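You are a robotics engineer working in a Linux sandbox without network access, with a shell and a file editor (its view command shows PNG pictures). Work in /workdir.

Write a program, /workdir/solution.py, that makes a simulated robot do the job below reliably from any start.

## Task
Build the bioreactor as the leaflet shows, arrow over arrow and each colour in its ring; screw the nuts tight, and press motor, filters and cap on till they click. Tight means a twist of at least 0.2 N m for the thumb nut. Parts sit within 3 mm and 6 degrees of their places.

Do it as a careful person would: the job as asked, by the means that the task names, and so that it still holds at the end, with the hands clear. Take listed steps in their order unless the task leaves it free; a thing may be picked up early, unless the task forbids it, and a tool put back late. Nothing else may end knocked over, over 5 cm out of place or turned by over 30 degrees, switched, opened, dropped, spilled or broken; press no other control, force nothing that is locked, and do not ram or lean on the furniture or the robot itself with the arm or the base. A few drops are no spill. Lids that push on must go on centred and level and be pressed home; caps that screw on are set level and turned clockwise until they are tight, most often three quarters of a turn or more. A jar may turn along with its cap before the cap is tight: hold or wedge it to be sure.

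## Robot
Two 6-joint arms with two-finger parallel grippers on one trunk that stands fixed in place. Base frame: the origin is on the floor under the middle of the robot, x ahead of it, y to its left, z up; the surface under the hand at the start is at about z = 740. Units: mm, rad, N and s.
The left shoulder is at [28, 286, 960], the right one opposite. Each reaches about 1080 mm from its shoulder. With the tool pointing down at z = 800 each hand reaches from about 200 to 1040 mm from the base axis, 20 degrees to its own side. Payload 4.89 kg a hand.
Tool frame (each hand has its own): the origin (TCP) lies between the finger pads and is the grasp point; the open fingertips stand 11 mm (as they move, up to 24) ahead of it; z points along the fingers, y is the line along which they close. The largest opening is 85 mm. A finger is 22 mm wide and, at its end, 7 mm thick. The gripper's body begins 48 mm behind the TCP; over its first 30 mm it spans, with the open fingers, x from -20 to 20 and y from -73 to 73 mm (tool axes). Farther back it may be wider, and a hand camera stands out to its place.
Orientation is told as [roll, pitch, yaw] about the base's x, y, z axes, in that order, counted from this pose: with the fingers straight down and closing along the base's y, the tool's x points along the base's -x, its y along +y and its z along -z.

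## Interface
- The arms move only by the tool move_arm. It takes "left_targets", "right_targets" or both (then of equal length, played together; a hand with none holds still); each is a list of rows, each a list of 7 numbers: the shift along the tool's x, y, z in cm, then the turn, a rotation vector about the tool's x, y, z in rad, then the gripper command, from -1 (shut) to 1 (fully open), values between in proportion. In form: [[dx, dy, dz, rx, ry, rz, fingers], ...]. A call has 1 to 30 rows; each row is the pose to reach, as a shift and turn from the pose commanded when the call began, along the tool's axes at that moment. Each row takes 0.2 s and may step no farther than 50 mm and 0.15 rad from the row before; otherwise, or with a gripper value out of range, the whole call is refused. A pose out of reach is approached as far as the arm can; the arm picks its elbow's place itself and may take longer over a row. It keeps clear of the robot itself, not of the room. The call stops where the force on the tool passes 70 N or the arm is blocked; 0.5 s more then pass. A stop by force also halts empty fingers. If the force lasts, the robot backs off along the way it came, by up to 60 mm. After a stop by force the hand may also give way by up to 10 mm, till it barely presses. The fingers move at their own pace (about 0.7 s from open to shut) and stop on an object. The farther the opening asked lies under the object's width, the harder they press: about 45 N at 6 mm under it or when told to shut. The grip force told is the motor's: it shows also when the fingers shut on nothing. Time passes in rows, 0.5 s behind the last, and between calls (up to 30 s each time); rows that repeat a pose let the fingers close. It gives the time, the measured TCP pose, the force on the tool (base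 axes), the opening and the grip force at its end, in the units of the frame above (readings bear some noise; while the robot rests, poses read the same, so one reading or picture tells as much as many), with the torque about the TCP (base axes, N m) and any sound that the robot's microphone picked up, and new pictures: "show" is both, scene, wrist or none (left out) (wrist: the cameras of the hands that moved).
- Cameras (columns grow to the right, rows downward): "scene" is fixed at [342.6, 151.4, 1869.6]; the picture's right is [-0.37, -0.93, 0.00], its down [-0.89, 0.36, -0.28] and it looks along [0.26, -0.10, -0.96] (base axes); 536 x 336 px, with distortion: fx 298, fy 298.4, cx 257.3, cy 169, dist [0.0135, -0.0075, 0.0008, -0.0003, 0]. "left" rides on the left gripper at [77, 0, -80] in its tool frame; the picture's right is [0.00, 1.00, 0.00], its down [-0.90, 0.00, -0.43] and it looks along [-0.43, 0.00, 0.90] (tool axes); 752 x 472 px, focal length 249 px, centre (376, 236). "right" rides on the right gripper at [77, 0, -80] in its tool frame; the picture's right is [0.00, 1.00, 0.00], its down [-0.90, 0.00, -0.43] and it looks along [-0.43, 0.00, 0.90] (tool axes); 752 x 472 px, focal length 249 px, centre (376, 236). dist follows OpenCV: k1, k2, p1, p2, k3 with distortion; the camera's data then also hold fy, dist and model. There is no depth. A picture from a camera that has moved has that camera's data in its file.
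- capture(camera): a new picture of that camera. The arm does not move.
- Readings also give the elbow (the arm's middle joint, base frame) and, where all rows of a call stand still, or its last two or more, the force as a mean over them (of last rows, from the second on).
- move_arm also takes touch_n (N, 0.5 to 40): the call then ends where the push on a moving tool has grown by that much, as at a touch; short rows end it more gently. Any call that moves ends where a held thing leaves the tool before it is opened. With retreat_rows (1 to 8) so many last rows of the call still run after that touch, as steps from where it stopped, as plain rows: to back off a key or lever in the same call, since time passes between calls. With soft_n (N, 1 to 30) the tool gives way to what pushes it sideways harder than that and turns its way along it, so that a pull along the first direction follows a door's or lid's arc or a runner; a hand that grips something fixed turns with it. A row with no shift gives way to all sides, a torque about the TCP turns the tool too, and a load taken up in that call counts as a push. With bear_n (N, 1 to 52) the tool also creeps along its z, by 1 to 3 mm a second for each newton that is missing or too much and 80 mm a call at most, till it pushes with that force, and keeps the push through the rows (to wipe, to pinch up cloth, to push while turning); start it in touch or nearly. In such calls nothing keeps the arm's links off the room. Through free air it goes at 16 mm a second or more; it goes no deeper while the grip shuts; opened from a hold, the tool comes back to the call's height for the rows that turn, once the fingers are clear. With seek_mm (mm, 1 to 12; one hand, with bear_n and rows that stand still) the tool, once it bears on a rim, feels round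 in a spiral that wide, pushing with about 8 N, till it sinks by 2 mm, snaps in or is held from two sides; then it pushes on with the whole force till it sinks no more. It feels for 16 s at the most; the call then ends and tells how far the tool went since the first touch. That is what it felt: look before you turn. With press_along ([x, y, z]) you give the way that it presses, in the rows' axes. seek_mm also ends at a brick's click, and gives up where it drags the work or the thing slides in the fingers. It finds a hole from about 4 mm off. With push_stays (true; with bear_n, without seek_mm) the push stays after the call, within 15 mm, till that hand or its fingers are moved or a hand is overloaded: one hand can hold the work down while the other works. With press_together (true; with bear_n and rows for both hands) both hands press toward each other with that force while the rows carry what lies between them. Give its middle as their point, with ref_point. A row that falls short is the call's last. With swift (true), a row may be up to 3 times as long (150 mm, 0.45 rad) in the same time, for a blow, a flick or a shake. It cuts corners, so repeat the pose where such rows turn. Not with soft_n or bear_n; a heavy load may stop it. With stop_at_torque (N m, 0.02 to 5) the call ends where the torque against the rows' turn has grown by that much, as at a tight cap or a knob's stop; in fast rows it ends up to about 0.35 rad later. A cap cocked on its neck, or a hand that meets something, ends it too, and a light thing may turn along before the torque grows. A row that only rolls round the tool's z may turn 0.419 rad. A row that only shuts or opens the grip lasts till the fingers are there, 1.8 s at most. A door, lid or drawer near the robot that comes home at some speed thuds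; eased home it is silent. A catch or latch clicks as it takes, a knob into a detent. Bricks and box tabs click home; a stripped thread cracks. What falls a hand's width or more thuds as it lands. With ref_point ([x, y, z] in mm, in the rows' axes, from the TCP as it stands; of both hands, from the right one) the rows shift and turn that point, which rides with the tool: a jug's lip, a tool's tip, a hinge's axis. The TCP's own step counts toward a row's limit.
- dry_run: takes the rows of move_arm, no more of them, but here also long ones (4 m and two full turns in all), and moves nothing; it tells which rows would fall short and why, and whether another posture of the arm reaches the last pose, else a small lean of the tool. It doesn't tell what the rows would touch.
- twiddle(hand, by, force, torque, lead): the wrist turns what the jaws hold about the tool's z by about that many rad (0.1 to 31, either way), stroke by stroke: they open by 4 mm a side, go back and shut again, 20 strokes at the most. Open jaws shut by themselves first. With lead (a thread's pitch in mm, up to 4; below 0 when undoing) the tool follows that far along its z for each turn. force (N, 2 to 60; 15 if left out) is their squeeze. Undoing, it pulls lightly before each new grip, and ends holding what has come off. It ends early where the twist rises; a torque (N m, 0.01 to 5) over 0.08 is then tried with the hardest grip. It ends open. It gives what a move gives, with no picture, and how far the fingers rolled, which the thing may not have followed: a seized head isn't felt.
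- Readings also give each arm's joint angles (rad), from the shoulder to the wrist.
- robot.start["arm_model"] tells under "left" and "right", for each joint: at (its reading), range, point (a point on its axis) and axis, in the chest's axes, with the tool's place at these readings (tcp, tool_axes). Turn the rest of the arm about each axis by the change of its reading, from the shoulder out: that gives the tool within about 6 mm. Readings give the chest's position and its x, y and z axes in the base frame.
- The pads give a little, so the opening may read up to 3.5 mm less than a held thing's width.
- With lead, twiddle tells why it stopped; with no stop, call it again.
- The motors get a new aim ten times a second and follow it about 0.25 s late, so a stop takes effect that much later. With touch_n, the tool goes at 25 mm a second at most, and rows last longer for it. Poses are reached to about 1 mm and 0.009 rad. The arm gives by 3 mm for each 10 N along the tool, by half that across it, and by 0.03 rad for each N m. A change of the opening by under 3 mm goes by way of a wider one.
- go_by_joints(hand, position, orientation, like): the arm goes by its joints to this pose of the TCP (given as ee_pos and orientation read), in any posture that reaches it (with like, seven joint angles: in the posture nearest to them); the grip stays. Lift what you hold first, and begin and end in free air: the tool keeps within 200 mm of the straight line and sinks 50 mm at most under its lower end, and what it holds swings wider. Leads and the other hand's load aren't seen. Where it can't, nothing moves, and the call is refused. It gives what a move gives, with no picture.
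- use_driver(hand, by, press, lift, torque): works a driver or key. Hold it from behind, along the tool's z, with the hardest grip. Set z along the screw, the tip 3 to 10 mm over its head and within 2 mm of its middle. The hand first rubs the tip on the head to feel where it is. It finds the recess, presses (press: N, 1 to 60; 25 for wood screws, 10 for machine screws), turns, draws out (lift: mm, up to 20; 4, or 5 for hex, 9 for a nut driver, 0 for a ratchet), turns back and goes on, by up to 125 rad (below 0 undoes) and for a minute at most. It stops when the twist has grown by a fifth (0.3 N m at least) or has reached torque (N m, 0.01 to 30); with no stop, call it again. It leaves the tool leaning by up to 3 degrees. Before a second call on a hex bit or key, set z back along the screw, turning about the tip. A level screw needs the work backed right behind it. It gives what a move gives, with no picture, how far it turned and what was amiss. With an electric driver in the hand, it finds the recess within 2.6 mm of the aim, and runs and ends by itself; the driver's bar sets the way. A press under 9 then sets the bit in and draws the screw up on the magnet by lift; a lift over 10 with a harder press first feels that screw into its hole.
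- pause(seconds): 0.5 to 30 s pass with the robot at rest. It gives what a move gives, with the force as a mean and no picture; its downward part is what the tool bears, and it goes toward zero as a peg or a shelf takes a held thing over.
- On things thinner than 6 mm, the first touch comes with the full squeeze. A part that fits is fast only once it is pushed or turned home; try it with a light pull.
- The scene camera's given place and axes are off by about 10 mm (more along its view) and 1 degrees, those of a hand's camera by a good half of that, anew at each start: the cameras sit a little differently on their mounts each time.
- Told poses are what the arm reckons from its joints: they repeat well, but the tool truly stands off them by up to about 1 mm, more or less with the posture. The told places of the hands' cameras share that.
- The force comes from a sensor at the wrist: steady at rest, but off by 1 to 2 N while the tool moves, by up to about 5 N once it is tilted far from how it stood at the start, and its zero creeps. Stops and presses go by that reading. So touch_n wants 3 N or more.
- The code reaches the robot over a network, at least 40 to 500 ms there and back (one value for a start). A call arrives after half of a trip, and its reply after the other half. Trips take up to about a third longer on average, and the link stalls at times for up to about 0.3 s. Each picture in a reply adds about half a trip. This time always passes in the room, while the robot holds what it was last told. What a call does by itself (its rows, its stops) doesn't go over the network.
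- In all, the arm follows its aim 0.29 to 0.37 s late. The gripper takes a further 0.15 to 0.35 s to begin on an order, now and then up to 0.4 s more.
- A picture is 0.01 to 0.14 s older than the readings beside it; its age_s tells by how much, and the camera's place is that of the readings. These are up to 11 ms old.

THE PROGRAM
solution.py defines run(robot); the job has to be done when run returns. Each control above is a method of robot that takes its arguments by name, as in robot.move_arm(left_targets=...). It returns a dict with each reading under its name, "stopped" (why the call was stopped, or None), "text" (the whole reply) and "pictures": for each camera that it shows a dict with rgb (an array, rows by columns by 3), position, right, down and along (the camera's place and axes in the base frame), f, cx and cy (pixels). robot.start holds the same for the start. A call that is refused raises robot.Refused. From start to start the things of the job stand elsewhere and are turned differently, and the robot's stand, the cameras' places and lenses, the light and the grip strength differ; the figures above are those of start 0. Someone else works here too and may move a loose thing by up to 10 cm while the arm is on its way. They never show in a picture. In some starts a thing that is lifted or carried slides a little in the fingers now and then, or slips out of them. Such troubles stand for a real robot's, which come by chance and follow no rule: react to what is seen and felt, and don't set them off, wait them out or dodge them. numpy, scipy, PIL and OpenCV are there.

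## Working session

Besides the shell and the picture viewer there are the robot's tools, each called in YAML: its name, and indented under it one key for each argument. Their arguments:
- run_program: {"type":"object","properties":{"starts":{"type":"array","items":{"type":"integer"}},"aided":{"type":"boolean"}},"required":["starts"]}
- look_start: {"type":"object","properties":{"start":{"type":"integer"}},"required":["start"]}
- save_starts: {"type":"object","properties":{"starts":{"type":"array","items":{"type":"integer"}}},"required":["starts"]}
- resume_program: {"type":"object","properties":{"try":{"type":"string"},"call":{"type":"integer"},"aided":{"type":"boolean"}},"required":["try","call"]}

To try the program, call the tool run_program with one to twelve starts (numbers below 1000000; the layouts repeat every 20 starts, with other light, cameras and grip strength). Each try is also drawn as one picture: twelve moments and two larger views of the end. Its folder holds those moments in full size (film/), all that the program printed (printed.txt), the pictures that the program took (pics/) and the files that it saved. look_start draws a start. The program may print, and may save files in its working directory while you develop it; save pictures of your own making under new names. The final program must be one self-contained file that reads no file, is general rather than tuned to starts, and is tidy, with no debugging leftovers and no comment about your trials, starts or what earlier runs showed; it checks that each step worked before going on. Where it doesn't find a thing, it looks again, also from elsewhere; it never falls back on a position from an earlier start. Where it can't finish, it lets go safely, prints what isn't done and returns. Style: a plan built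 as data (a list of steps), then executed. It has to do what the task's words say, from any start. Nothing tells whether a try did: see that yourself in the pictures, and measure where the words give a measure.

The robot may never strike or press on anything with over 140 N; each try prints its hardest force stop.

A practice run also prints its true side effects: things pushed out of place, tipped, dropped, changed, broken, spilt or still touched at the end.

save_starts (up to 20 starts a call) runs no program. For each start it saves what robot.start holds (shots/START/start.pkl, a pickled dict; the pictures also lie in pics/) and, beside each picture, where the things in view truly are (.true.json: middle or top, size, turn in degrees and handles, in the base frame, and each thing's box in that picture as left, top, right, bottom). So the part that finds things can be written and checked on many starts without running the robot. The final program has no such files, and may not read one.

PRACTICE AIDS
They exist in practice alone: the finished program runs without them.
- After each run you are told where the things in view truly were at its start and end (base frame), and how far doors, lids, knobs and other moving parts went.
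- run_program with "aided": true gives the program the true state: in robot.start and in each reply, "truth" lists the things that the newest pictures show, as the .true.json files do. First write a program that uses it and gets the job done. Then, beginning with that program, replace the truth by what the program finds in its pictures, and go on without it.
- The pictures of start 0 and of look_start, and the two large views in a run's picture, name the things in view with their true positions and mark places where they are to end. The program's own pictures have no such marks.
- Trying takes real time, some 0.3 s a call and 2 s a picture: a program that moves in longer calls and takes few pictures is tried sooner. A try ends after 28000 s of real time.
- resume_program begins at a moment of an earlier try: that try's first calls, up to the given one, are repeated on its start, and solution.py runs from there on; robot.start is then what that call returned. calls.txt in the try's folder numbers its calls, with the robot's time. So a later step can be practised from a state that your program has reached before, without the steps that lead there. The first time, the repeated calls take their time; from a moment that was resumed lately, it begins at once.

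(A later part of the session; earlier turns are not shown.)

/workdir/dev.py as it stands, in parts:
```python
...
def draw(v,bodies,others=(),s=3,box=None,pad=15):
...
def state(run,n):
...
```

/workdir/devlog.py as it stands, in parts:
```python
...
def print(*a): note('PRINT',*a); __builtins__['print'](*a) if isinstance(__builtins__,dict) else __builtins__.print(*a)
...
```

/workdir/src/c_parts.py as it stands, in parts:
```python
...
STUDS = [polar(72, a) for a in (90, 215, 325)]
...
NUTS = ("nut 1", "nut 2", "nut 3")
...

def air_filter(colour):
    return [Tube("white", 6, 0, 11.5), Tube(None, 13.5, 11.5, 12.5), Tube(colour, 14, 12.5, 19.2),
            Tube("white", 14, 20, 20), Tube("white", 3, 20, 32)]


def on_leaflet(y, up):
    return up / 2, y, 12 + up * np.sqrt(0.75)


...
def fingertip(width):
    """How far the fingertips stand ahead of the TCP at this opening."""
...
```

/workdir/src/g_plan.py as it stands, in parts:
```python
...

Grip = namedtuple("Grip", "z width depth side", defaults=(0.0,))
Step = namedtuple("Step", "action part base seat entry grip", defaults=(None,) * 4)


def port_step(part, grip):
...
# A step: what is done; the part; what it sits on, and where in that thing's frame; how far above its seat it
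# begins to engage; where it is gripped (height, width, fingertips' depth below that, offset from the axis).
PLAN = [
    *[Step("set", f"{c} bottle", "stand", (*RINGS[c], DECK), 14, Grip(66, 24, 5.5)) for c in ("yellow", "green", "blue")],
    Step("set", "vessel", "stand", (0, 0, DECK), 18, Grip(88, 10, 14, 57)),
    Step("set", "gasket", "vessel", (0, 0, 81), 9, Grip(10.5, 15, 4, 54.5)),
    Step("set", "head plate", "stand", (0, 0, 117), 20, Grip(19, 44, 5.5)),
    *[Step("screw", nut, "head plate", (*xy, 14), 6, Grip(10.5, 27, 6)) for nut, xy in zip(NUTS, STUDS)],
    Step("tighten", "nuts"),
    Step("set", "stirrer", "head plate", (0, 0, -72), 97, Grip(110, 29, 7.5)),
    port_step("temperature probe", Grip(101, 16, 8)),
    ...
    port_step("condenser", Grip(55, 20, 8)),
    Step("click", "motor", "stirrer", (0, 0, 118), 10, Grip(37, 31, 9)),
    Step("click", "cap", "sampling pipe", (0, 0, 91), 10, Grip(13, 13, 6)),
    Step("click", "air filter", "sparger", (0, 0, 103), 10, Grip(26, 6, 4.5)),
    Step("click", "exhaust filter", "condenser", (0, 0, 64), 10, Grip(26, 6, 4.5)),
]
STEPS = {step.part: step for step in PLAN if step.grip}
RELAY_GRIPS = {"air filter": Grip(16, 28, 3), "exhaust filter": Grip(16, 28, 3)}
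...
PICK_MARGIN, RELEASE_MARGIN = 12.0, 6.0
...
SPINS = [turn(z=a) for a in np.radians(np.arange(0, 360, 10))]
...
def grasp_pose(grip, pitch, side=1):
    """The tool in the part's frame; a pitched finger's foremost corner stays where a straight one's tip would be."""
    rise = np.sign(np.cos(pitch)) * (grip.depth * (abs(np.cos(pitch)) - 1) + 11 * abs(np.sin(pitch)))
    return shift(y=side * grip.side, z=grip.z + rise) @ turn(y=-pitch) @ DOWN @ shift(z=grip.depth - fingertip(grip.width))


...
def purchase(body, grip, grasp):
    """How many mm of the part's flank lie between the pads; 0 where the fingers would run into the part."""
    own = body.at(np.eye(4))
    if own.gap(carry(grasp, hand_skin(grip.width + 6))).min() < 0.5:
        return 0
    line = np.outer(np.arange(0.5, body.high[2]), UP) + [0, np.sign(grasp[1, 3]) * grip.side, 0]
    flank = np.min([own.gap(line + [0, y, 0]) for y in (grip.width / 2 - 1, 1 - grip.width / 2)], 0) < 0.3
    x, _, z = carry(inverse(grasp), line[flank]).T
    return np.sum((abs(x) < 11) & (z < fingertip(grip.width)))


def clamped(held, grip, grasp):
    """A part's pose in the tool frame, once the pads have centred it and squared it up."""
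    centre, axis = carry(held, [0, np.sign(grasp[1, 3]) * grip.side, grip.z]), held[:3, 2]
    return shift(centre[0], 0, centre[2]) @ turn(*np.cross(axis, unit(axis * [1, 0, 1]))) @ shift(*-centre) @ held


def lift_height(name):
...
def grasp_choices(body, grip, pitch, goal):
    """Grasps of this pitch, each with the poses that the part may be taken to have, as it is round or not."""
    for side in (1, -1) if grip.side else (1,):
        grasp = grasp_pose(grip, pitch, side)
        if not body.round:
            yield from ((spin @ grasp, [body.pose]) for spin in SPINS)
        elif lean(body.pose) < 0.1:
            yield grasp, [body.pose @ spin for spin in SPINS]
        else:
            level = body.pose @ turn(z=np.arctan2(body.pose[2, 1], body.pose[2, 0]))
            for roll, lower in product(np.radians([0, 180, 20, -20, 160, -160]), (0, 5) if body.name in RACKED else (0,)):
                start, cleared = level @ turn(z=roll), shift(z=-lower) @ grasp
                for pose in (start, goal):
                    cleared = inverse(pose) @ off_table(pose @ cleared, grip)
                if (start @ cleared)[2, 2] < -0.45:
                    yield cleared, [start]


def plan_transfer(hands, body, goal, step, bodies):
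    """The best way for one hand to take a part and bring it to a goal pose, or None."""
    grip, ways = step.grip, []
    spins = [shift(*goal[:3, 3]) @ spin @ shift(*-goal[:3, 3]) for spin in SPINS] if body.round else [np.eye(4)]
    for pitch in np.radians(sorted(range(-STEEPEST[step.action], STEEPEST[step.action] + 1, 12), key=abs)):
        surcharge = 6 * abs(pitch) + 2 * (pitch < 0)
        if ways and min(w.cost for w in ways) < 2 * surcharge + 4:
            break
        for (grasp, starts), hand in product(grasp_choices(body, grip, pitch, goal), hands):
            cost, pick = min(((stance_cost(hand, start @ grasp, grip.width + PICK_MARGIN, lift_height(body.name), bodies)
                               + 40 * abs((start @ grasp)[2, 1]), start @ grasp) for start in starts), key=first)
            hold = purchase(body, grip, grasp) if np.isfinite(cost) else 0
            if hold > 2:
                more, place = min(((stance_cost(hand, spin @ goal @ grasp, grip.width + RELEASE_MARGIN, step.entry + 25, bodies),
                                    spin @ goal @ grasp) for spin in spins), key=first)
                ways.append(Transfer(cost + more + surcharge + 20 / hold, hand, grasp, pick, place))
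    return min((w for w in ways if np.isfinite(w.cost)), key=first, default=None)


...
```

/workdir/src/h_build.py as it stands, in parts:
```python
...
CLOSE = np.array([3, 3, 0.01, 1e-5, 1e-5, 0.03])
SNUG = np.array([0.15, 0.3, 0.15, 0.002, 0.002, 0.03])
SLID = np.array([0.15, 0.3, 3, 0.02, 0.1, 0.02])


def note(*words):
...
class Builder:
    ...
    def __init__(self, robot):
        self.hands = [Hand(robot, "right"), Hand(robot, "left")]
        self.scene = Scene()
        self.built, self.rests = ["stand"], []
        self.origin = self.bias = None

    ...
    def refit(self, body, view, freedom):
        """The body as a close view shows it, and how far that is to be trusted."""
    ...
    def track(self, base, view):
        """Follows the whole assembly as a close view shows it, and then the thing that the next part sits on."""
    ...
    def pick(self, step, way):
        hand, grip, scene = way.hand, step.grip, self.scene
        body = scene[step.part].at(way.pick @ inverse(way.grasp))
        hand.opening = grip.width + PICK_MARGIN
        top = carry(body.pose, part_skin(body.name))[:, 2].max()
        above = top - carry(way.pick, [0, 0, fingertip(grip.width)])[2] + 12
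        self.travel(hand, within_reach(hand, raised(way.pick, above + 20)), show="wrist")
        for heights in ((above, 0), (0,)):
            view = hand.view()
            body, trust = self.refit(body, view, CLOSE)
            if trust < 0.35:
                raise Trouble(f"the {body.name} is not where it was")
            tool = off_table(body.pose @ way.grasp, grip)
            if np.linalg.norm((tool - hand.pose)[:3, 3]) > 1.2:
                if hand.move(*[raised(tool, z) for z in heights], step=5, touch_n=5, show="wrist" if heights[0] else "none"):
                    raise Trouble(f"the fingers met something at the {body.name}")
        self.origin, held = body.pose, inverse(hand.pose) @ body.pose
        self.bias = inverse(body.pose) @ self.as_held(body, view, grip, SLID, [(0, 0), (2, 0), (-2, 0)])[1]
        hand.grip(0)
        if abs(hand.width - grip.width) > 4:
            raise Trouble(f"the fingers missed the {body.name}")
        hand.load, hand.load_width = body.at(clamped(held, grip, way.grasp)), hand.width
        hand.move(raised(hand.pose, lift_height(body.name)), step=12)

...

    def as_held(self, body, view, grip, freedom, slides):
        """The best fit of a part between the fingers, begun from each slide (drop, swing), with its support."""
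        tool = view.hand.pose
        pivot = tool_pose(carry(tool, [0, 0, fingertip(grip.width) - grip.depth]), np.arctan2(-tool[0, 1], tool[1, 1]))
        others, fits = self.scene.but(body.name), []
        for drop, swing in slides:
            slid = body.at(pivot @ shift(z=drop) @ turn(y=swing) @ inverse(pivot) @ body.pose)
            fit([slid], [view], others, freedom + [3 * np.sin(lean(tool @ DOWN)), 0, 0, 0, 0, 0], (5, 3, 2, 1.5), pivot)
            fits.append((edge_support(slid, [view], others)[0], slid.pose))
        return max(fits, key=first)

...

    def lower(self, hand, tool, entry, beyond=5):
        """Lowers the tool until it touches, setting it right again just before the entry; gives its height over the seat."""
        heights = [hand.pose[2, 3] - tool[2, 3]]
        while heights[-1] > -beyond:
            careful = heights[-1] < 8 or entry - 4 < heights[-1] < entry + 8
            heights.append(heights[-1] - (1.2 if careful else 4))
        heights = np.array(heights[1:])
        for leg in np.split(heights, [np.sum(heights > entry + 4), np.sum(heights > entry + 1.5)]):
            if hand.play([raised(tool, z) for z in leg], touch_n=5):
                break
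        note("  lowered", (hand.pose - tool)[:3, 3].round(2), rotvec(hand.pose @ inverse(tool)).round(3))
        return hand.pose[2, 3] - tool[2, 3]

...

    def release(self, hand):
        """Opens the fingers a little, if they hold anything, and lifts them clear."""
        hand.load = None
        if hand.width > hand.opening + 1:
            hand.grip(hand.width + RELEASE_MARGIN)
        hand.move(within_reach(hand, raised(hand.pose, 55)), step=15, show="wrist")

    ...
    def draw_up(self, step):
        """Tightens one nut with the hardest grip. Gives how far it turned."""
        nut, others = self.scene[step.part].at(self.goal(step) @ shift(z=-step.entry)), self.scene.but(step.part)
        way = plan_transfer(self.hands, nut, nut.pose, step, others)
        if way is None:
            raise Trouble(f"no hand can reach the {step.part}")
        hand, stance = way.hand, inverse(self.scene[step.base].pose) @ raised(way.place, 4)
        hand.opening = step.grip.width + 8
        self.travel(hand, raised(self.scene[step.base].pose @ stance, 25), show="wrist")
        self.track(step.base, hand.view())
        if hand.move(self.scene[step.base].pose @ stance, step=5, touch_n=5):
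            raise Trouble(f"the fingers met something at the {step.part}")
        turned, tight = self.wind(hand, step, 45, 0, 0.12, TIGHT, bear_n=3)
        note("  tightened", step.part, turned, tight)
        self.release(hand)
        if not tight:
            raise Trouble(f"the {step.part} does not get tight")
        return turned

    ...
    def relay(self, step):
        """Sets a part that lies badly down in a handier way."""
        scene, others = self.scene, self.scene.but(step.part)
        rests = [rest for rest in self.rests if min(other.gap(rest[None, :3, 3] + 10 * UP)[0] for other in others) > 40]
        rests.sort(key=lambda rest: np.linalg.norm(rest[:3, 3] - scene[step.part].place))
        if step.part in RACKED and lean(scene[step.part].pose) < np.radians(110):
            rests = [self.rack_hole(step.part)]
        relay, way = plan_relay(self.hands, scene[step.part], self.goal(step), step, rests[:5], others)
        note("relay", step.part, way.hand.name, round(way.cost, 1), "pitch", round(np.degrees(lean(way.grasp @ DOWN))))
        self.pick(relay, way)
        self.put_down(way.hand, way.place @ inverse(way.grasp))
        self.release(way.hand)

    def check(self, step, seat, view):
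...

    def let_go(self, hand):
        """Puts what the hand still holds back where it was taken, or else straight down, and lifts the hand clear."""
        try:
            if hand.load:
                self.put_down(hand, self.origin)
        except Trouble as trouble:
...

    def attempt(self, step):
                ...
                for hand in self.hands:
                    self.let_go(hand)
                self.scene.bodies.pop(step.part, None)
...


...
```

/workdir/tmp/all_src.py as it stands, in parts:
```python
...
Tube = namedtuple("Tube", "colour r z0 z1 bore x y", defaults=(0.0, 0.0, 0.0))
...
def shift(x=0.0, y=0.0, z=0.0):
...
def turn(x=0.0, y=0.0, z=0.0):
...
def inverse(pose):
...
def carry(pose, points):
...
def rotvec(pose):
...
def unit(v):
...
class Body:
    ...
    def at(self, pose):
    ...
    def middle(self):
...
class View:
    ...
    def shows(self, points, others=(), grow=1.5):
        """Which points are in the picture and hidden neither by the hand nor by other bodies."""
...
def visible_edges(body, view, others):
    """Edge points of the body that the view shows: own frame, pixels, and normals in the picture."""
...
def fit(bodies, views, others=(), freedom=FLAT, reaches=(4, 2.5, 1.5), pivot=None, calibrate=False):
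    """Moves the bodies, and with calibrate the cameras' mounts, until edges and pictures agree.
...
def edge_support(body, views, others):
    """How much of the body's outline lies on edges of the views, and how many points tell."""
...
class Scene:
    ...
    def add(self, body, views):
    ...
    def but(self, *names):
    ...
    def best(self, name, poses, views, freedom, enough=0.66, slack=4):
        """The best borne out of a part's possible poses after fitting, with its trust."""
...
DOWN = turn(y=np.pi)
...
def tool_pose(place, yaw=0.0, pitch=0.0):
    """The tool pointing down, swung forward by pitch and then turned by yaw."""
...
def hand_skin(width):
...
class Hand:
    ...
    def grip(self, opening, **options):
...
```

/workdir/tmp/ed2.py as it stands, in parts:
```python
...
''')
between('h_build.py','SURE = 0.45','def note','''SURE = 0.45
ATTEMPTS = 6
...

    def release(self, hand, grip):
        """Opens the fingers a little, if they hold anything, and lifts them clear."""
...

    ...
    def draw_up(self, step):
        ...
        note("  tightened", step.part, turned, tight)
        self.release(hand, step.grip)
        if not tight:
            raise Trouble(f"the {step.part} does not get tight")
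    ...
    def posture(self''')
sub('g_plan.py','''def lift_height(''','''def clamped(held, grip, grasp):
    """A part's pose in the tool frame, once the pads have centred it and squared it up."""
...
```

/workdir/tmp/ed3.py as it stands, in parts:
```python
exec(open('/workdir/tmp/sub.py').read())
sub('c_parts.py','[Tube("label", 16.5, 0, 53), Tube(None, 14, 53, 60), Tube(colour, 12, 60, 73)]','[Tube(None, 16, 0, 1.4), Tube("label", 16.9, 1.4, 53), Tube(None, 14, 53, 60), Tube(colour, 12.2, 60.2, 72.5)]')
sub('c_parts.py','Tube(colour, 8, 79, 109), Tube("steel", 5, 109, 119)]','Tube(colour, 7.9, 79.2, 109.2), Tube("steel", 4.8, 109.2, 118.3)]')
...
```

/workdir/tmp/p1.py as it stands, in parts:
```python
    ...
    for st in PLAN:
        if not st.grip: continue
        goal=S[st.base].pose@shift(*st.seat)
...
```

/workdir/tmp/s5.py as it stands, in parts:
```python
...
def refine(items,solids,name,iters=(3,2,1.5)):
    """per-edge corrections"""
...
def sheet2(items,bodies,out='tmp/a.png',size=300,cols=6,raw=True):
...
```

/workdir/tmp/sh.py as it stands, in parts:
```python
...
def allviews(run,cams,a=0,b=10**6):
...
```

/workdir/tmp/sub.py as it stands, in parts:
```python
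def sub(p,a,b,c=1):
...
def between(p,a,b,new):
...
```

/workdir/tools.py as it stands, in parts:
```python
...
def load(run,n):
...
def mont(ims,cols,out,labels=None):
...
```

```bash
cd /workdir && python3 - <<'E'
import json,glob
seen={}
for f in sorted(glob.glob('shots/*/pics/*.true.json')+glob.glob('shots/*/*.true.json')):
    d=json.load(open(f))
    for t in (d if isinstance(d,list) else d.get('things',d)):
        n=t['name']
        if n not in seen: seen[n]=t; print(t)
E
```

```text
{'name': 'bioreactor stand', 'centre': [707.0, -42.0, 809.0], 'size': [250.0, 180.0, 137.0], 'yaw': 12.0, 'tilt': 0, 'foot_top_z': [740.0, 877.0], 'box': [141, 192, 325, 345]}
{'name': 'base bottle', 'centre': [532.0, -232.0, 776.0], 'size': [33.0, 33.0, 73.0], 'yaw': 20.0, 'tilt': 0, 'foot_top_z': [740.0, 813.0], 'box': [39, 156, 119, 188]}
{'name': 'antifoam bottle', 'centre': [661.0, -438.0, 776.0], 'size': [33.0, 33.0, 73.0], 'yaw': 104.0, 'tilt': 0, 'foot_top_z': [740.0, 813.0], 'box': [0, 235, 33, 263]}
{'name': 'glucose bottle', 'centre': [696.0, -542.0, 776.0], 'size': [33.0, 33.0, 73.0], 'yaw': 49.0, 'tilt': 0, 'foot_top_z': [740.0, 813.0]}
{'name': 'culture vessel', 'centre': [558.0, 380.0, 785.0], 'size': [124.0, 124.0, 90.0], 'yaw': 147.0, 'tilt': 0, 'foot_top_z': [740.0, 830.0], 'box': [475, 151, 599, 251]}
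{'name': 'vessel gasket', 'centre': [582.0, 165.0, 746.0], 'size': [124.0, 124.0, 12.0], 'yaw': -102.0, 'tilt': 0, 'foot_top_z': [740.0, 752.0], 'box': [332, 162, 412, 239]}
{'name': 'head plate', 'centre': [759.0, 352.0, 753.0], 'size': [168.0, 168.0, 25.0], 'yaw': -86.0, 'tilt': 0, 'foot_top_z': [740.0, 765.0], 'box': [426, 253, 517, 326]}
{'name': 'acidity probe', 'centre': [760.0, -240.0, 827.0], 'size': [16.0, 16.0, 119.0], 'yaw': -89.0, 'tilt': 0, 'foot_top_z': [768.0, 887.0], 'box': [72, 299, 142, 360]}
{'name': 'oxygen probe', 'centre': [761.0, -290.0, 827.0], 'size': [16.0, 16.0, 119.0], 'yaw': -89.0, 'tilt': 0, 'foot_top_z': [768.0, 887.0], 'box': [35, 298, 122, 360]}
{'name': 'temperature probe', 'centre': [762.0, -340.0, 827.0], 'size': [16.0, 16.0, 119.0], 'yaw': -89.0, 'tilt': 0, 'foot_top_z': [768.0, 887.0], 'box': [0, 299, 93, 360]}
{'name': 'gas sparger', 'centre': [763.0, -390.0, 820.0], 'size': [16.0, 16.0, 113.0], 'yaw': -89.0, 'tilt': 0, 'foot_top_z': [764.0, 877.0], 'box': [0, 298, 68, 345]}
{'name': 'sampling pipe', 'centre': [811.0, -389.0, 826.0], 'size': [16.0, 16.0, 101.0], 'yaw': -89.0, 'tilt': 0, 'foot_top_z': [776.0, 877.0], 'box': [0, 354, 30, 375]}
{'name': 'exhaust condenser', 'centre': [810.0, -334.0, 869.0], 'size': [20.0, 20.0, 75.0], 'yaw': -89.0, 'tilt': 0, 'foot_top_z': [832.0, 907.0], 'box': [8, 353, 66, 395]}
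{'name': 'stirrer shaft', 'centre': [498.0, -301.0, 804.0], 'size': [41.0, 41.0, 128.0], 'yaw': 167.0, 'tilt': 0, 'foot_top_z': [740.0, 868.0], 'box': [0, 131, 60, 154]}
{'name': 'thumb nut', 'centre': [473.0, 236.0, 748.0], 'size': [27.0, 27.0, 16.0], 'yaw': 176.0, 'tilt': 0, 'foot_top_z': [740.0, 756.0], 'box': [413, 117, 434, 139]}
```

```bash
cd /workdir && python3 - <<'E'
import json,glob
seen={}
for f in sorted(glob.glob('shots/*/pics/*.true.json')+glob.glob('shots/*/*.true.json')):
    d=json.load(open(f))
    for t in (d if isinstance(d,list) else d.get('things',d)):
        n=t['name']
        seen.setdefault(n,set()).add((tuple(t['size']),t.get('tilt')))
for k,v in seen.items(): print(k,v)
E
ls runs/014_start0 | head -30; ls runs/014_start0/pics | wc -l; cat runs/014_start0/printed.txt; ls tmp; ls shots shots/0 shots/0/pics
```

```text
bioreactor stand {((250.0, 180.0, 137.0), 0)}
base bottle {((33.0, 33.0, 73.0), 0)}
antifoam bottle {((33.0, 33.0, 73.0), 0)}
glucose bottle {((33.0, 33.0, 73.0), 0)}
culture vessel {((124.0, 124.0, 90.0), 0)}
vessel gasket {((124.0, 124.0, 12.0), 0)}
head plate {((168.0, 168.0, 25.0), 0)}
acidity probe {((16.0, 16.0, 119.0), 0)}
oxygen probe {((16.0, 16.0, 119.0), 0)}
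temperature probe {((16.0, 16.0, 119.0), 0)}
gas sparger {((16.0, 16.0, 113.0), 0)}
sampling pipe {((16.0, 16.0, 101.0), 0)}
exhaust condenser {((20.0, 20.0, 75.0), 0)}
stirrer shaft {((41.0, 41.0, 128.0), 0), ((41.0, 41.0, 128.0), 2), ((41.0, 41.0, 128.0), 81)}
thumb nut {((27.0, 27.0, 16.0), 0)}
calls.log
calls.txt
film
film.png
pics
printed.txt
replies.pkl
solution.py
state_0013.pkl
state_0026.pkl
state_0037.pkl
state_0048.pkl
state_0055.pkl
state_0069.pkl
state_0081.pkl
state_0093.pkl
state_0119.pkl
state_0156.pkl
state_0196.pkl
state_0235.pkl
state_0292.pkl
state_0304.pkl
state_0316.pkl
state_0328.pkl
state_0339.pkl
state_0350.pkl
state_0362.pkl
state_0373.pkl
state_0385.pkl
state_0389.pkl
412
vessel: the vessel slipped
While letting go: the vessel slipped
cap: the cap is not where it was
cap: the cap is not where it was
cap: the cap is not where it was
cap: the cap is not where it was
cap: the cap is not where it was
cap: the cap is not where it was
Not done: click cap, click air filter, click exhaust filter
a.png
a.py
all_src.py
b.png
ba.py
c.png
closeups.pkl
d.png
e.png
e1.py
e2.py
ed1.py
ed2.py
ed3.py
leaf_140.png
leaf_140_0.png
leaf_140_1.png
leaf_140_2.png
leaf_215.png
leaf_215_0.png
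leaf_215_1.png
leaf_215_2.png
leaf_60.png
leaf_60_0.png
leaf_60_1.png
leaf_60_2.png
m.png
m0.pkl
m0.png
m1.png
meas.py
meas2.py
mont.py
mount0.pkl
mount1.pkl
mount2.pkl
mount3.pkl
mount4.pkl
mount5.pkl
mount6.pkl
mount7.pkl
mount8.pkl
mount9.pkl
p1.py
r0.png
r1.png
r1.py
r2.png
s1.py
s2.py
s3.py
s4.py
s5.py
s6.py
s7.py
s8.py
scene0.pkl
scene1.pkl
scene2.pkl
scene3.pkl
scene4.pkl
scene5.pkl
scene6.pkl
scene7.pkl
scene8.pkl
scene9.pkl
sh.py
src_013
sub.py
t1.py
t2.py
t3.py
t4.py
t5.py
t6.py
t7.py
t8.py
t9.py
v1.py
v2.py
v3.py
v4.py
w0.pkl
shots:
0
1
10
11
12
13
14
15
16
17
18
19
2
3
4
5
6
7
8
9

shots/0:
pics
start.pkl

shots/0/pics:
000_left.json
000_left.png
000_left.true.json
000_right.json
000_right.png
000_right.true.json
000_scene.json
000_scene.png
000_scene.true.json
```

```bash
cd /workdir && cat > tmp/f1.py <<'E'
exec(open('/workdir/tmp/s5.py').read())
items=[]
for run,n in (('014_start0',13),('014_start3',13),('014_start10',13),('014_start4',13),('013_start1',13),('013_start2',13),('013_start5',13)):
    ns=sorted(int(f[-8:-4]) for f in glob.glob(f'runs/{run}/state_*'))
    S,cams=state(run,ns[0])
    V=allviews(run,cams)
    for name in ('air filter','exhaust filter'):
        if name not in S.bodies: print(run,name,'missing'); continue
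        b=S[name]
        vs=[(np.linalg.norm(v.eye-b.middle),k,v) for k,v in V.items() if v.shows(b.middle[None],S.but(name))[0]]
        vs.sort(key=first)
        for d,k,v in vs[:3]:
            items.append((d,run,k,name,v,b,S.but(name)))
items.sort(key=first)
ims=[]
for d,run,k,name,v,b,o in items[:12]:
    print(round(d),run,k,name)
    U=visible_edges(b,v,o)[1]; lo=np.maximum(U.min(0)-8,0).astype(int); hi=(U.max(0)+8).astype(int)
    im=v.rgb[lo[1]:hi[1],lo[0]:hi[0],::-1]
    ims.append(cv2.resize(im,None,fx=250/max(im.shape[:2]),fy=250/max(im.shape[:2]),interpolation=cv2.INTER_CUBIC))
    ims.append(draw(v,[b],o,s=-250,box=(*lo,*hi)))
TL.mont(ims,6,'tmp/a.png')
E
python3 tmp/f1.py
```

```text
136 014_start10 64 exhaust filter
136 013_start1 125 air filter
141 013_start2 121 air filter
142 014_start10 165 exhaust filter
163 014_start10 63 exhaust filter
174 014_start0 16 air filter
187 013_start2 136 air filter
190 013_start1 127 air filter
193 013_start2 121 exhaust filter
196 013_start2 120 air filter
216 014_start0 15 air filter
223 014_start0 330 exhaust filter
```

View /workdir/tmp/a.png

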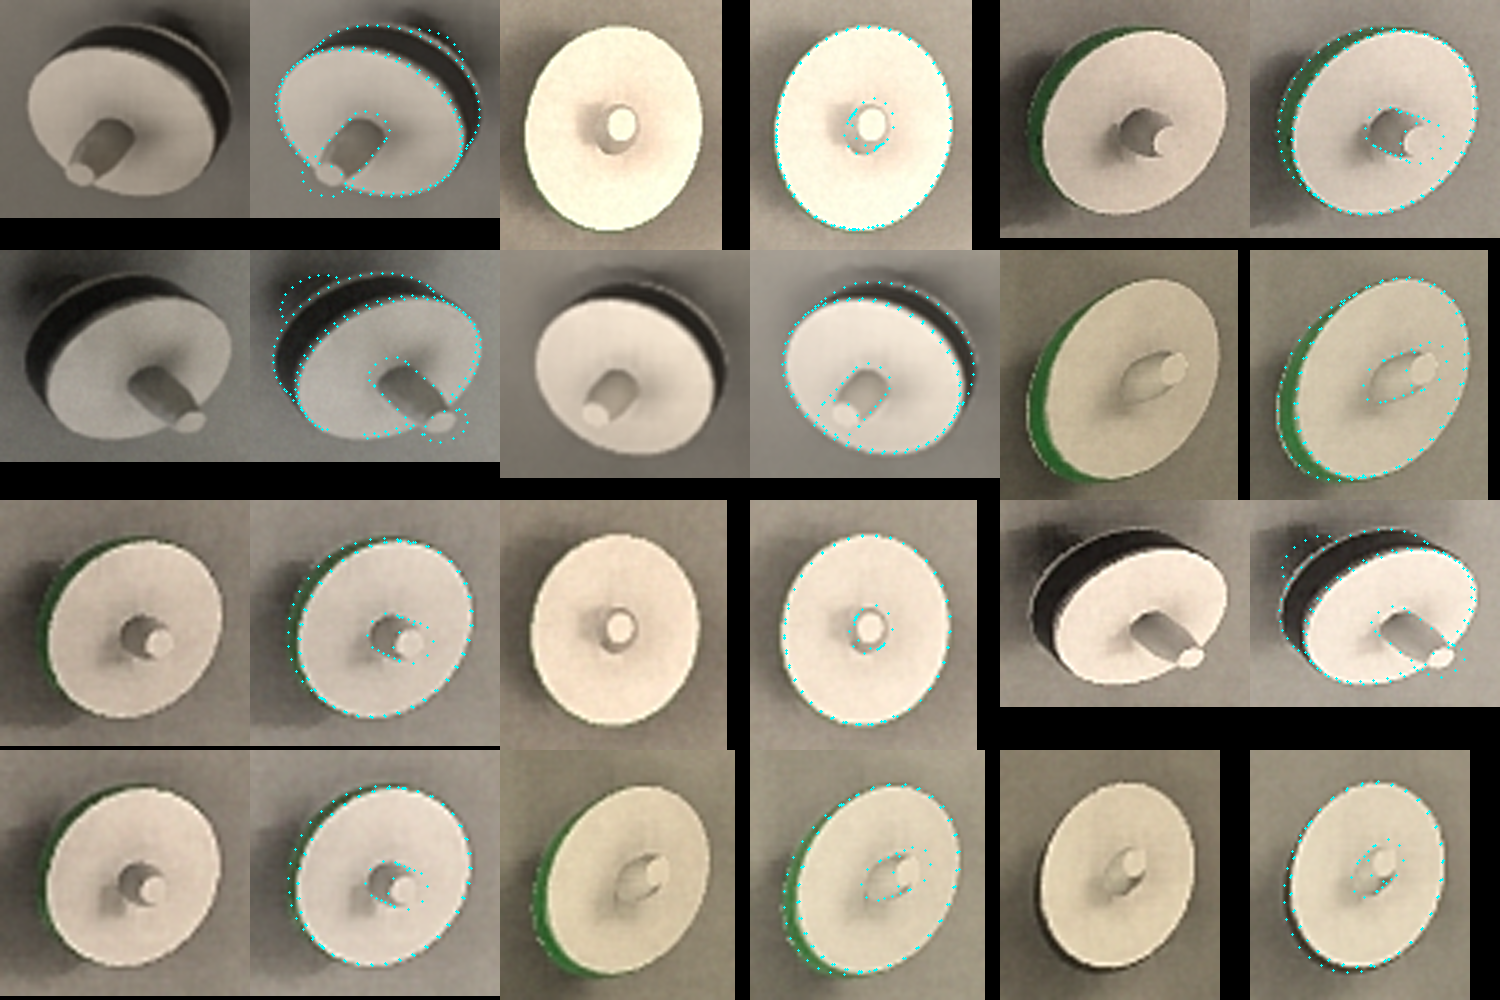

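View /workdir/tmp/leaf_60.png

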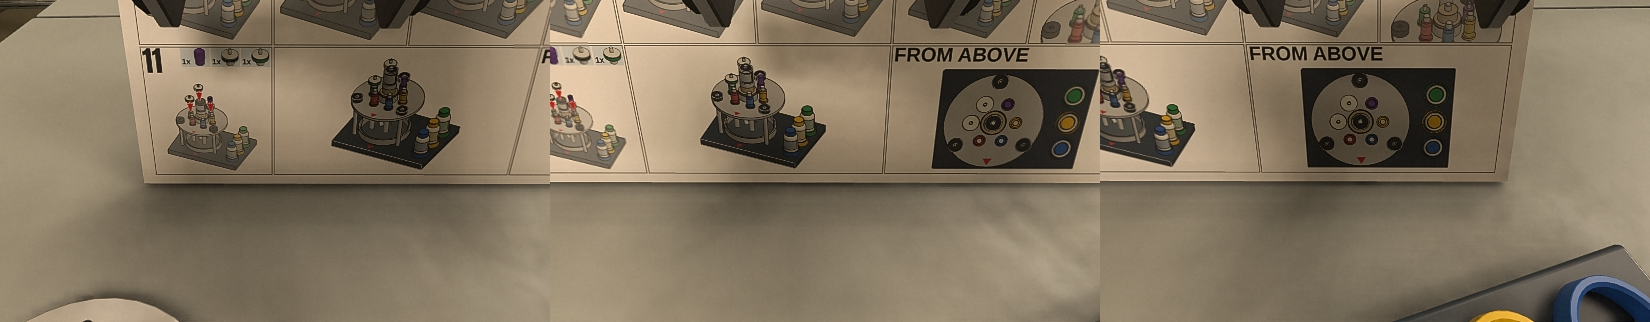

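```bash
cd /workdir && cat >> tmp/f1.py <<'E'
its=[(run,k,'stand',v,b.pose,o) for d,run,k,name,v,b,o in items[:26]]
solids=[Tube("white", 6, 0, 11.5), Tube("white", 13.8, 12, 13), Tube("dark", 14, 13, 19), Tube("white", 13.9, 20, 20), Tube("white", 2.6, 20, 26),Tube(None, 2, 26, 29.9), Tube("white", 1.8, 30, 30)]
B=refine(its,solids,'air filter')
sheet2(its[:12],B[:12])
E
python3 tmp/f1.py | tail -15
```

```text
193 013_start2 121 exhaust filter
196 013_start2 120 air filter
216 014_start0 15 air filter
223 014_start0 330 exhaust filter
   r   6.0 z 0.0    n=  50 w=0.66 inl=0.28  -> r 6.00 z -0.05
   r  13.8 z 12.0   n= 388 w=0.97 inl=0.61  -> r 13.87 z 12.71
   r  13.8 z 13.0   n= 391 w=0.98 inl=0.61  -> r 13.87 z 12.77
   r  14.0 z 13.0   n= 426 w=0.98 inl=0.64  -> r 13.97 z 12.89
   r  14.0 z 19.0   n= 853 w=1.00 inl=1.00  -> r 14.10 z 19.48
   r   2.6 z 20.0   n= 132 w=0.91 inl=0.84  -> r 2.89 z 21.31
   r  13.9 z 20.0   n= 848 w=1.00 inl=0.99  -> r 14.09 z 19.50
   r   2.6 z 26.0   n= 171 w=0.75 inl=0.46  -> r 3.19 z 26.07
   r   1.8 z 30.0   n= 208 w=0.77 inl=0.73  -> r 1.87 z 30.66
   r  14.0 z side4  n=  94 w=1.00 inl=0.90  -> r 13.87
   r   2.6 z side6  n=  96 w=0.95 inl=0.86  -> r 3.09
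```

View /workdir/tmp/a.png

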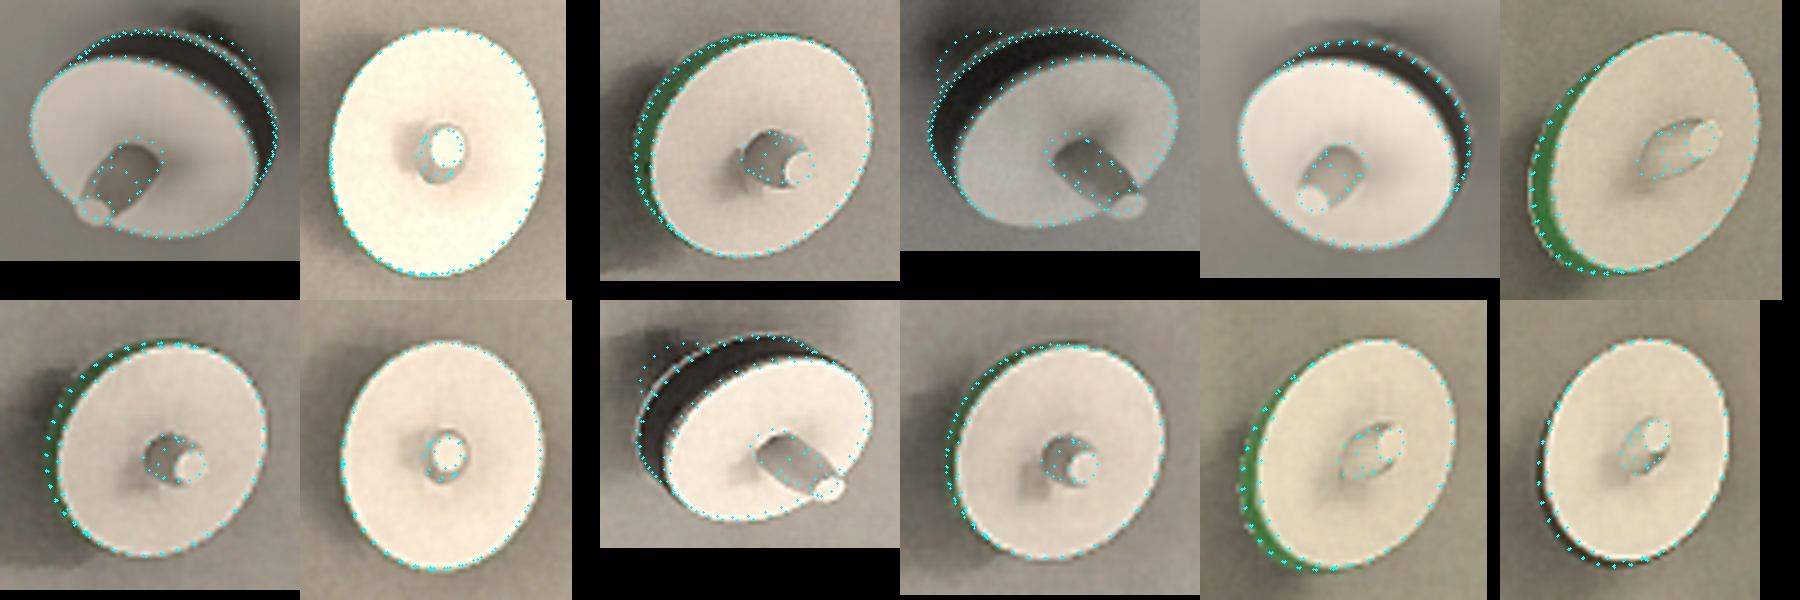

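```bash
cd /workdir && cat > tmp/ed4.py <<'E'
exec(open('/workdir/tmp/sub.py').read())
between('c_parts.py','def air_filter','def on_leaflet','''def air_filter(colour):
    return [Tube("white", 6, 0, 11.5), Tube(None, 13.5, 11.5, 12.8), Tube(colour, 14, 12.8, 19.5),
            Tube("white", 13.9, 19.6, 19.6), Tube("white", 3, 21, 26), Tube(None, 2, 26, 30.5), Tube("white", 1.9, 30.6, 30.6)]


''')
sub('g_plan.py','''Grip = namedtuple("Grip", "z width depth side", defaults=(0.0,))
Step =''','''class Grip(namedtuple("Grip", "z width depth side roll flats", defaults=(0.0, 0.0, 36))):
    """Where a part is held: the height, the width there, how far below that the fingertips end, the offset from the
    part's axis, how far the fingers lean in toward that axis, and in how many directions they may close."""

    @property
    def span(self):
        """The opening at which the fingers just pass the part on their way straight down."""
        return self.width + 2 * self.depth * np.sin(self.roll)


Step =''')
sub('g_plan.py',"begins to engage; where it is gripped (height, width, fingertips' depth below that, offset from the axis).","begins to engage; where it is gripped.")
sub('g_plan.py','Grip(66, 24, 5.5)','Grip(66, 24.5, 5.5)')
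sub('g_plan.py','Grip(88, 10, 14, 57)','Grip(87.4, 11.5, 30, side=56.6, roll=0.25)')
sub('g_plan.py','Grip(10.5, 15, 4, 54.5)','Grip(10.5, 15, 4, side=54.5)')
sub('g_plan.py','Grip(19, 44, 5.5)','Grip(19, 43, 5.5, flats=12)')
sub('g_plan.py','Grip(110, 29, 7.5)','Grip(110, 30, 7.5)')
sub('g_plan.py','Grip(37, 31, 9)','Grip(37, 32, 9)')
sub('g_plan.py','Grip(13, 13, 6)','Grip(16, 15, 6)')
sub('g_plan.py','Grip(26, 6, 4.5)','Grip(24.5, 6, 2.5)',0)
sub('g_plan.py','''    return shift(y=side * grip.side, z=grip.z + rise) @ turn(y=-pitch) @ DOWN @ shift(z=grip.depth - fingertip(grip.width))
''','''    attitude = turn(x=-side * grip.roll) @ turn(y=-pitch) @ DOWN
    return shift(y=side * grip.side) @ shift(z=grip.z + rise) @ attitude @ shift(z=grip.depth - fingertip(grip.width))
''')
sub('g_plan.py','shift(y=side * grip.side) @ shift(z=grip.z + rise)','shift(0, side * grip.side, grip.z + rise)')
sub('g_plan.py','hand_skin(grip.width + 6)','hand_skin(round(grip.width + 6))')
sub('g_plan.py','''    return shift(centre[0], 0, centre[2]) @ turn(*np.cross(axis, unit(axis * [1, 0, 1]))) @ shift(*-centre) @ held
''','''    squared = unit(axis * [1, 0, 1] + [0, grasp[2, 1], 0])
    return shift(centre[0], 0, centre[2]) @ turn(*np.cross(axis, squared)) @ shift(*-centre) @ held
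''')
sub('g_plan.py','''            yield from ((spin @ grasp, [body.pose]) for spin in SPINS)
''','''            yield from ((turn(z=2 * np.pi * (k + 0.5) / grip.flats) @ grasp, [body.pose]) for k in range(grip.flats))
''')
sub('g_plan.py','''grip.width + PICK_MARGIN, lift_height(body.name), bodies)
                               + 40 * abs((start @ grasp)[2, 1]), start @ grasp)''','''grip.span + PICK_MARGIN, lift_height(body.name), bodies)
                               + 40 * abs((start @ grasp)[2, 1] - grasp[2, 1]), start @ grasp)''')
sub('g_plan.py','grip.width + RELEASE_MARGIN','grip.span + RELEASE_MARGIN')
f='h_build.py'
sub(f,'''SNUG = np.array([0.15, 0.3, 0.15, 0.002, 0.002, 0.03])
SLID = np.array([0.15, 0.3, 3, 0.02, 0.1, 0.02])
''','''
# How a part may sit in the fingers: as gripped, slid down, or swung as well. For each, by how much it has to fit the
# picture better to be believed, the fit's freedom, and the slides and swings from which the fit begins.
HOLDS = [(0.0, np.array([0.15, 0.3, 0.15, 0.002, 0.002, 0.03]), (0,), (0,)),
         (0.06, np.array([0.15, 0.3, 3, 0.01, 0.002, 0.02]), (0, 3, 6, 9, 12), (0,)),
         (0.16, np.array([0.15, 0.3, 3, 0.02, 0.1, 0.02]), (0, 3, 6, 9, 12), (0, -0.1, 0.1))]
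''')
sub(f,"self.origin = self.bias = None","self.origin = None")
sub(f,"hand.opening = grip.width + PICK_MARGIN","hand.opening = grip.span + PICK_MARGIN")
sub(f,"""        self.bias = inverse(body.pose) @ self.as_held(body, view, grip, SLID, [(0, 0), (2, 0), (-2, 0)])[1]
""","")
sub(f,"""            view = hand.view()
            body, trust = self.refit(body, view, CLOSE)
            if trust < 0.35""","""            body, trust = self.refit(body, hand.view(), CLOSE)
            if trust < 0.35""")
between(f,"    def as_held","    def lower",'''    def as_held(self, view, body, grip):
        """The pose in which a part between the fingers fits a view best."""
        tool = view.hand.pose
        pivot = tool_pose(carry(tool, [0, 0, fingertip(grip.width) - grip.depth]), np.arctan2(-tool[0, 1], tool[1, 1]))
        others, fits = self.scene.but(body.name), []
        for handicap, freedom, slides, swings in HOLDS:
            for slide, swing in product(slides, swings):
                slid = body.at(pivot @ shift(z=slide) @ turn(y=swing) @ inverse(pivot) @ body.pose)
                loose = [3 * abs(tool[2, 0]) * (handicap > 0), 0, 0, 0, 0, 0]
                fit([slid], [view], others, freedom + loose, (5, 3, 2, 1.5), pivot)
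                fits.append((edge_support(slid, [view], others)[0] - handicap, slid.pose))
        note("  in hand", *[f"| {s:.2f} {(inverse(tool) @ (p - body.pose))[:3, 3].round(1)} {(1000 * rotvec(inverse(tool) @ p @ inverse(body.pose) @ tool)).round()}" for s, p in (fits[0], max(fits[1:6], key=first), max(fits[6:], key=first))])
        return max(fits, key=first)[1]

    def aim(self, hand, step, seat):
        """From a view of the held part over its seat, the tool pose that seats it."""
        view, held = hand.view(), hand.load.at(hand.pose @ hand.load.pose)
        held.pose = self.as_held(view, held, step.grip)
        self.scene.bodies[held.name], hand.load = held, held.at(inverse(hand.pose) @ held.pose)
        self.track(step.base, view)
        return self.scene[step.base].pose @ seat @ inverse(hand.load.pose)

''')
sub(f,'''    def release(self, hand):''','''    def release(self, hand, grip):''')
sub(f,"hand.grip(hand.width + RELEASE_MARGIN)","hand.grip(hand.width + grip.span - grip.width + RELEASE_MARGIN)")
sub(f,"""        self.release(hand)
        if not tight""","""        self.release(hand, step.grip)
        if not tight""")
sub(f,"""way.place @ inverse(way.grasp))
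        self.release(way.hand)""","""way.place @ inverse(way.grasp))
        self.release(way.hand, relay.grip)""")
sub(f,"        self.release(way.hand)\n","        self.release(way.hand, step.grip)\n")
sub(f,"def let_go(self, hand):","def let_go(self, hand, grip):")
sub(f,"            self.release(hand)\n","            self.release(hand, grip)\n")
sub(f,"self.let_go(hand)","self.let_go(hand, step.grip)")
sub('g_plan.py','''    *[Step("screw", nut, "head plate", (*xy, 14), 6, Grip(10.5, 27, 6)) for nut, xy in zip(NUTS, STUDS)],
    Step("tighten", "nuts"),''','''    *[Step("screw", nut, "head plate", (*xy, 14), 6, NUT_GRIP) for nut, xy in zip(NUTS, STUDS)],
    Step("tighten", "nuts", grip=NUT_GRIP),''')
sub('g_plan.py','STEPS = {step.part: step for step in PLAN if step.grip}','STEPS = {step.part: step for step in PLAN if step.base}')
sub('g_plan.py','''Step = namedtuple("Step", "action part base seat entry grip", defaults=(None,) * 4)
''','''Step = namedtuple("Step", "action part base seat entry grip", defaults=(None,) * 4)
NUT_GRIP = Grip(10.5, 27, 6)
''')
E
python3 tmp/ed4.py && sed -i 's/if not st.grip: continue/if not st.base: continue/' tmp/p1.py && python3 - <<'E'
import pickle,glob
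exec(open('/workdir/dev.py').read())
S,_=state('014_start10',13)
pickle.dump({k:b.pose for k,b in S.bodies.items()},open('tmp/scene10.pkl','wb'))
E
(python3 tmp/p1.py 0 1 2 3 4 > tmp/o1.txt &  python3 tmp/p1.py 5 6 7 8 9 10 > tmp/o2.txt; wait; cat tmp/o1.txt tmp/o2.txt)
```

```text
0 19 [678. -50.] yellow:r2 green :r3 blue b:r3 vessel:l2 gasket:r11 head p:l3 nut 1:l4 nut 2:r4 nut 3:r4 stirre:r4 temper:r7 oxygen:r11 acidit:r10 sampli:r15 sparge:r14 conden:r3 motor:l2 cap:r14p12 air fi:r9 exhaus:r4
1 18 [777.  47.] yellow:r2 green :r3 blue b:r2 vessel:l2 gasket:l11 head p:l3 nut 1:l6 nut 2:l5 nut 3:r5 stirre:r7 temper:r9 oxygen:r11 acidit:r12 sampli:r19p12 sparge:r18p12 conden:r5p12 motor:r3 cap:l15 air fi:l8 exhaus:r11p12
2 17 [728. -10.] yellow:r2 green :r2 blue b:r2 vessel:l2 gasket:l11 head p:l3 nut 1:l5 nut 2:l9 nut 3:r5 stirre:r5 temper:r7 oxygen:r10 acidit:r10 sampli:r15 sparge:r14 conden:r3 motor:r2 cap:r13p12 air fi:r8 exhaus:r4
3 19 [828.  13.] yellow:r2 green :r4 blue b:r2 vessel:l2 gasket:l11 head p:l4 nut 1:r21p12 nut 2:l5 nut 3:r5 stirre:r10p24 temper:r10p12 oxygen:r12 acidit:r12p12 sampli:r20p12 sparge:r23p12 conden:r6p12 motor:l5 **cap:NONE air fi:l8 exhaus:r8p12
4 18 [757.   5.] yellow:r5p12 green :r7p12 blue b:r5 vessel:l2 gasket:l11 head p:l3 nut 1:l5 nut 2:r4 nut 3:r6 stirre:l16p36 temper:r8 oxygen:r11 acidit:r10 sampli:r16 sparge:r14 conden:r4 motor:l2 cap:r15 air fi:l7 exhaus:r5
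5 18 [714. -30.] yellow:r2 green :r2 blue b:r2 vessel:l2 gasket:l11 head p:l2 nut 1:r5 nut 2:l5 nut 3:r6 stirre:r5 temper:r7 oxygen:r10 acidit:r10 sampli:r15 sparge:r14 conden:r3 motor:r3 cap:r13p12 air fi:r8 exhaus:r4
6 18 [646.  14.] yellow:l2 green :r2 blue b:r2 vessel:l2 gasket:r11 head p:l3 nut 1:l4 nut 2:l6 nut 3:r4 stirre:r4 temper:r7 oxygen:r10 acidit:r10 sampli:r15 sparge:r14 conden:r3 motor:r2 cap:r13p12 air fi:r8 exhaus:r4
7 19 [719.  49.] yellow:r2 green :r2 blue b:r2 vessel:l2 gasket:l11 head p:l3 nut 1:l5 nut 2:r5 nut 3:r5 stirre:r6 temper:r7 oxygen:r11 acidit:r11 sampli:r16 sparge:r15 conden:r4 motor:l2 cap:r13p12 air fi:l8 exhaus:l5
8 18 [760.  45.] yellow:r2 green :r2 blue b:r2 vessel:l2 gasket:l11 head p:l3 nut 1:l9 nut 2:r9p12 nut 3:r5 stirre:r7p12 temper:r8 oxygen:r11 acidit:r11 sampli:r16 sparge:r16 conden:r6 motor:l3 cap:r21p24 air fi:l9 exhaus:r7p12
9 20 [633.  60.] yellow:l2 green :r4 blue b:r3 vessel:l2 gasket:l11 head p:l3 nut 1:l4 nut 2:r12 nut 3:l4 stirre:r4 temper:r7 oxygen:r11 acidit:r10 sampli:r15 sparge:r14 conden:r3 motor:l2 cap:l12p12 air fi:r8 exhaus:l4
10 15 [816. -10.] yellow:r5p12 green :r4 blue b:r10p24 vessel:l2 gasket:r11 head p:l4 nut 1:r5 nut 2:r6 nut 3:l7 stirre:r7p12 temper:r9p12 oxygen:r12p12 acidit:r13p12 sampli:r16 sparge:r15 conden:r3 motor:r4 cap:r18 air fi:r8 exhaus:r4
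```

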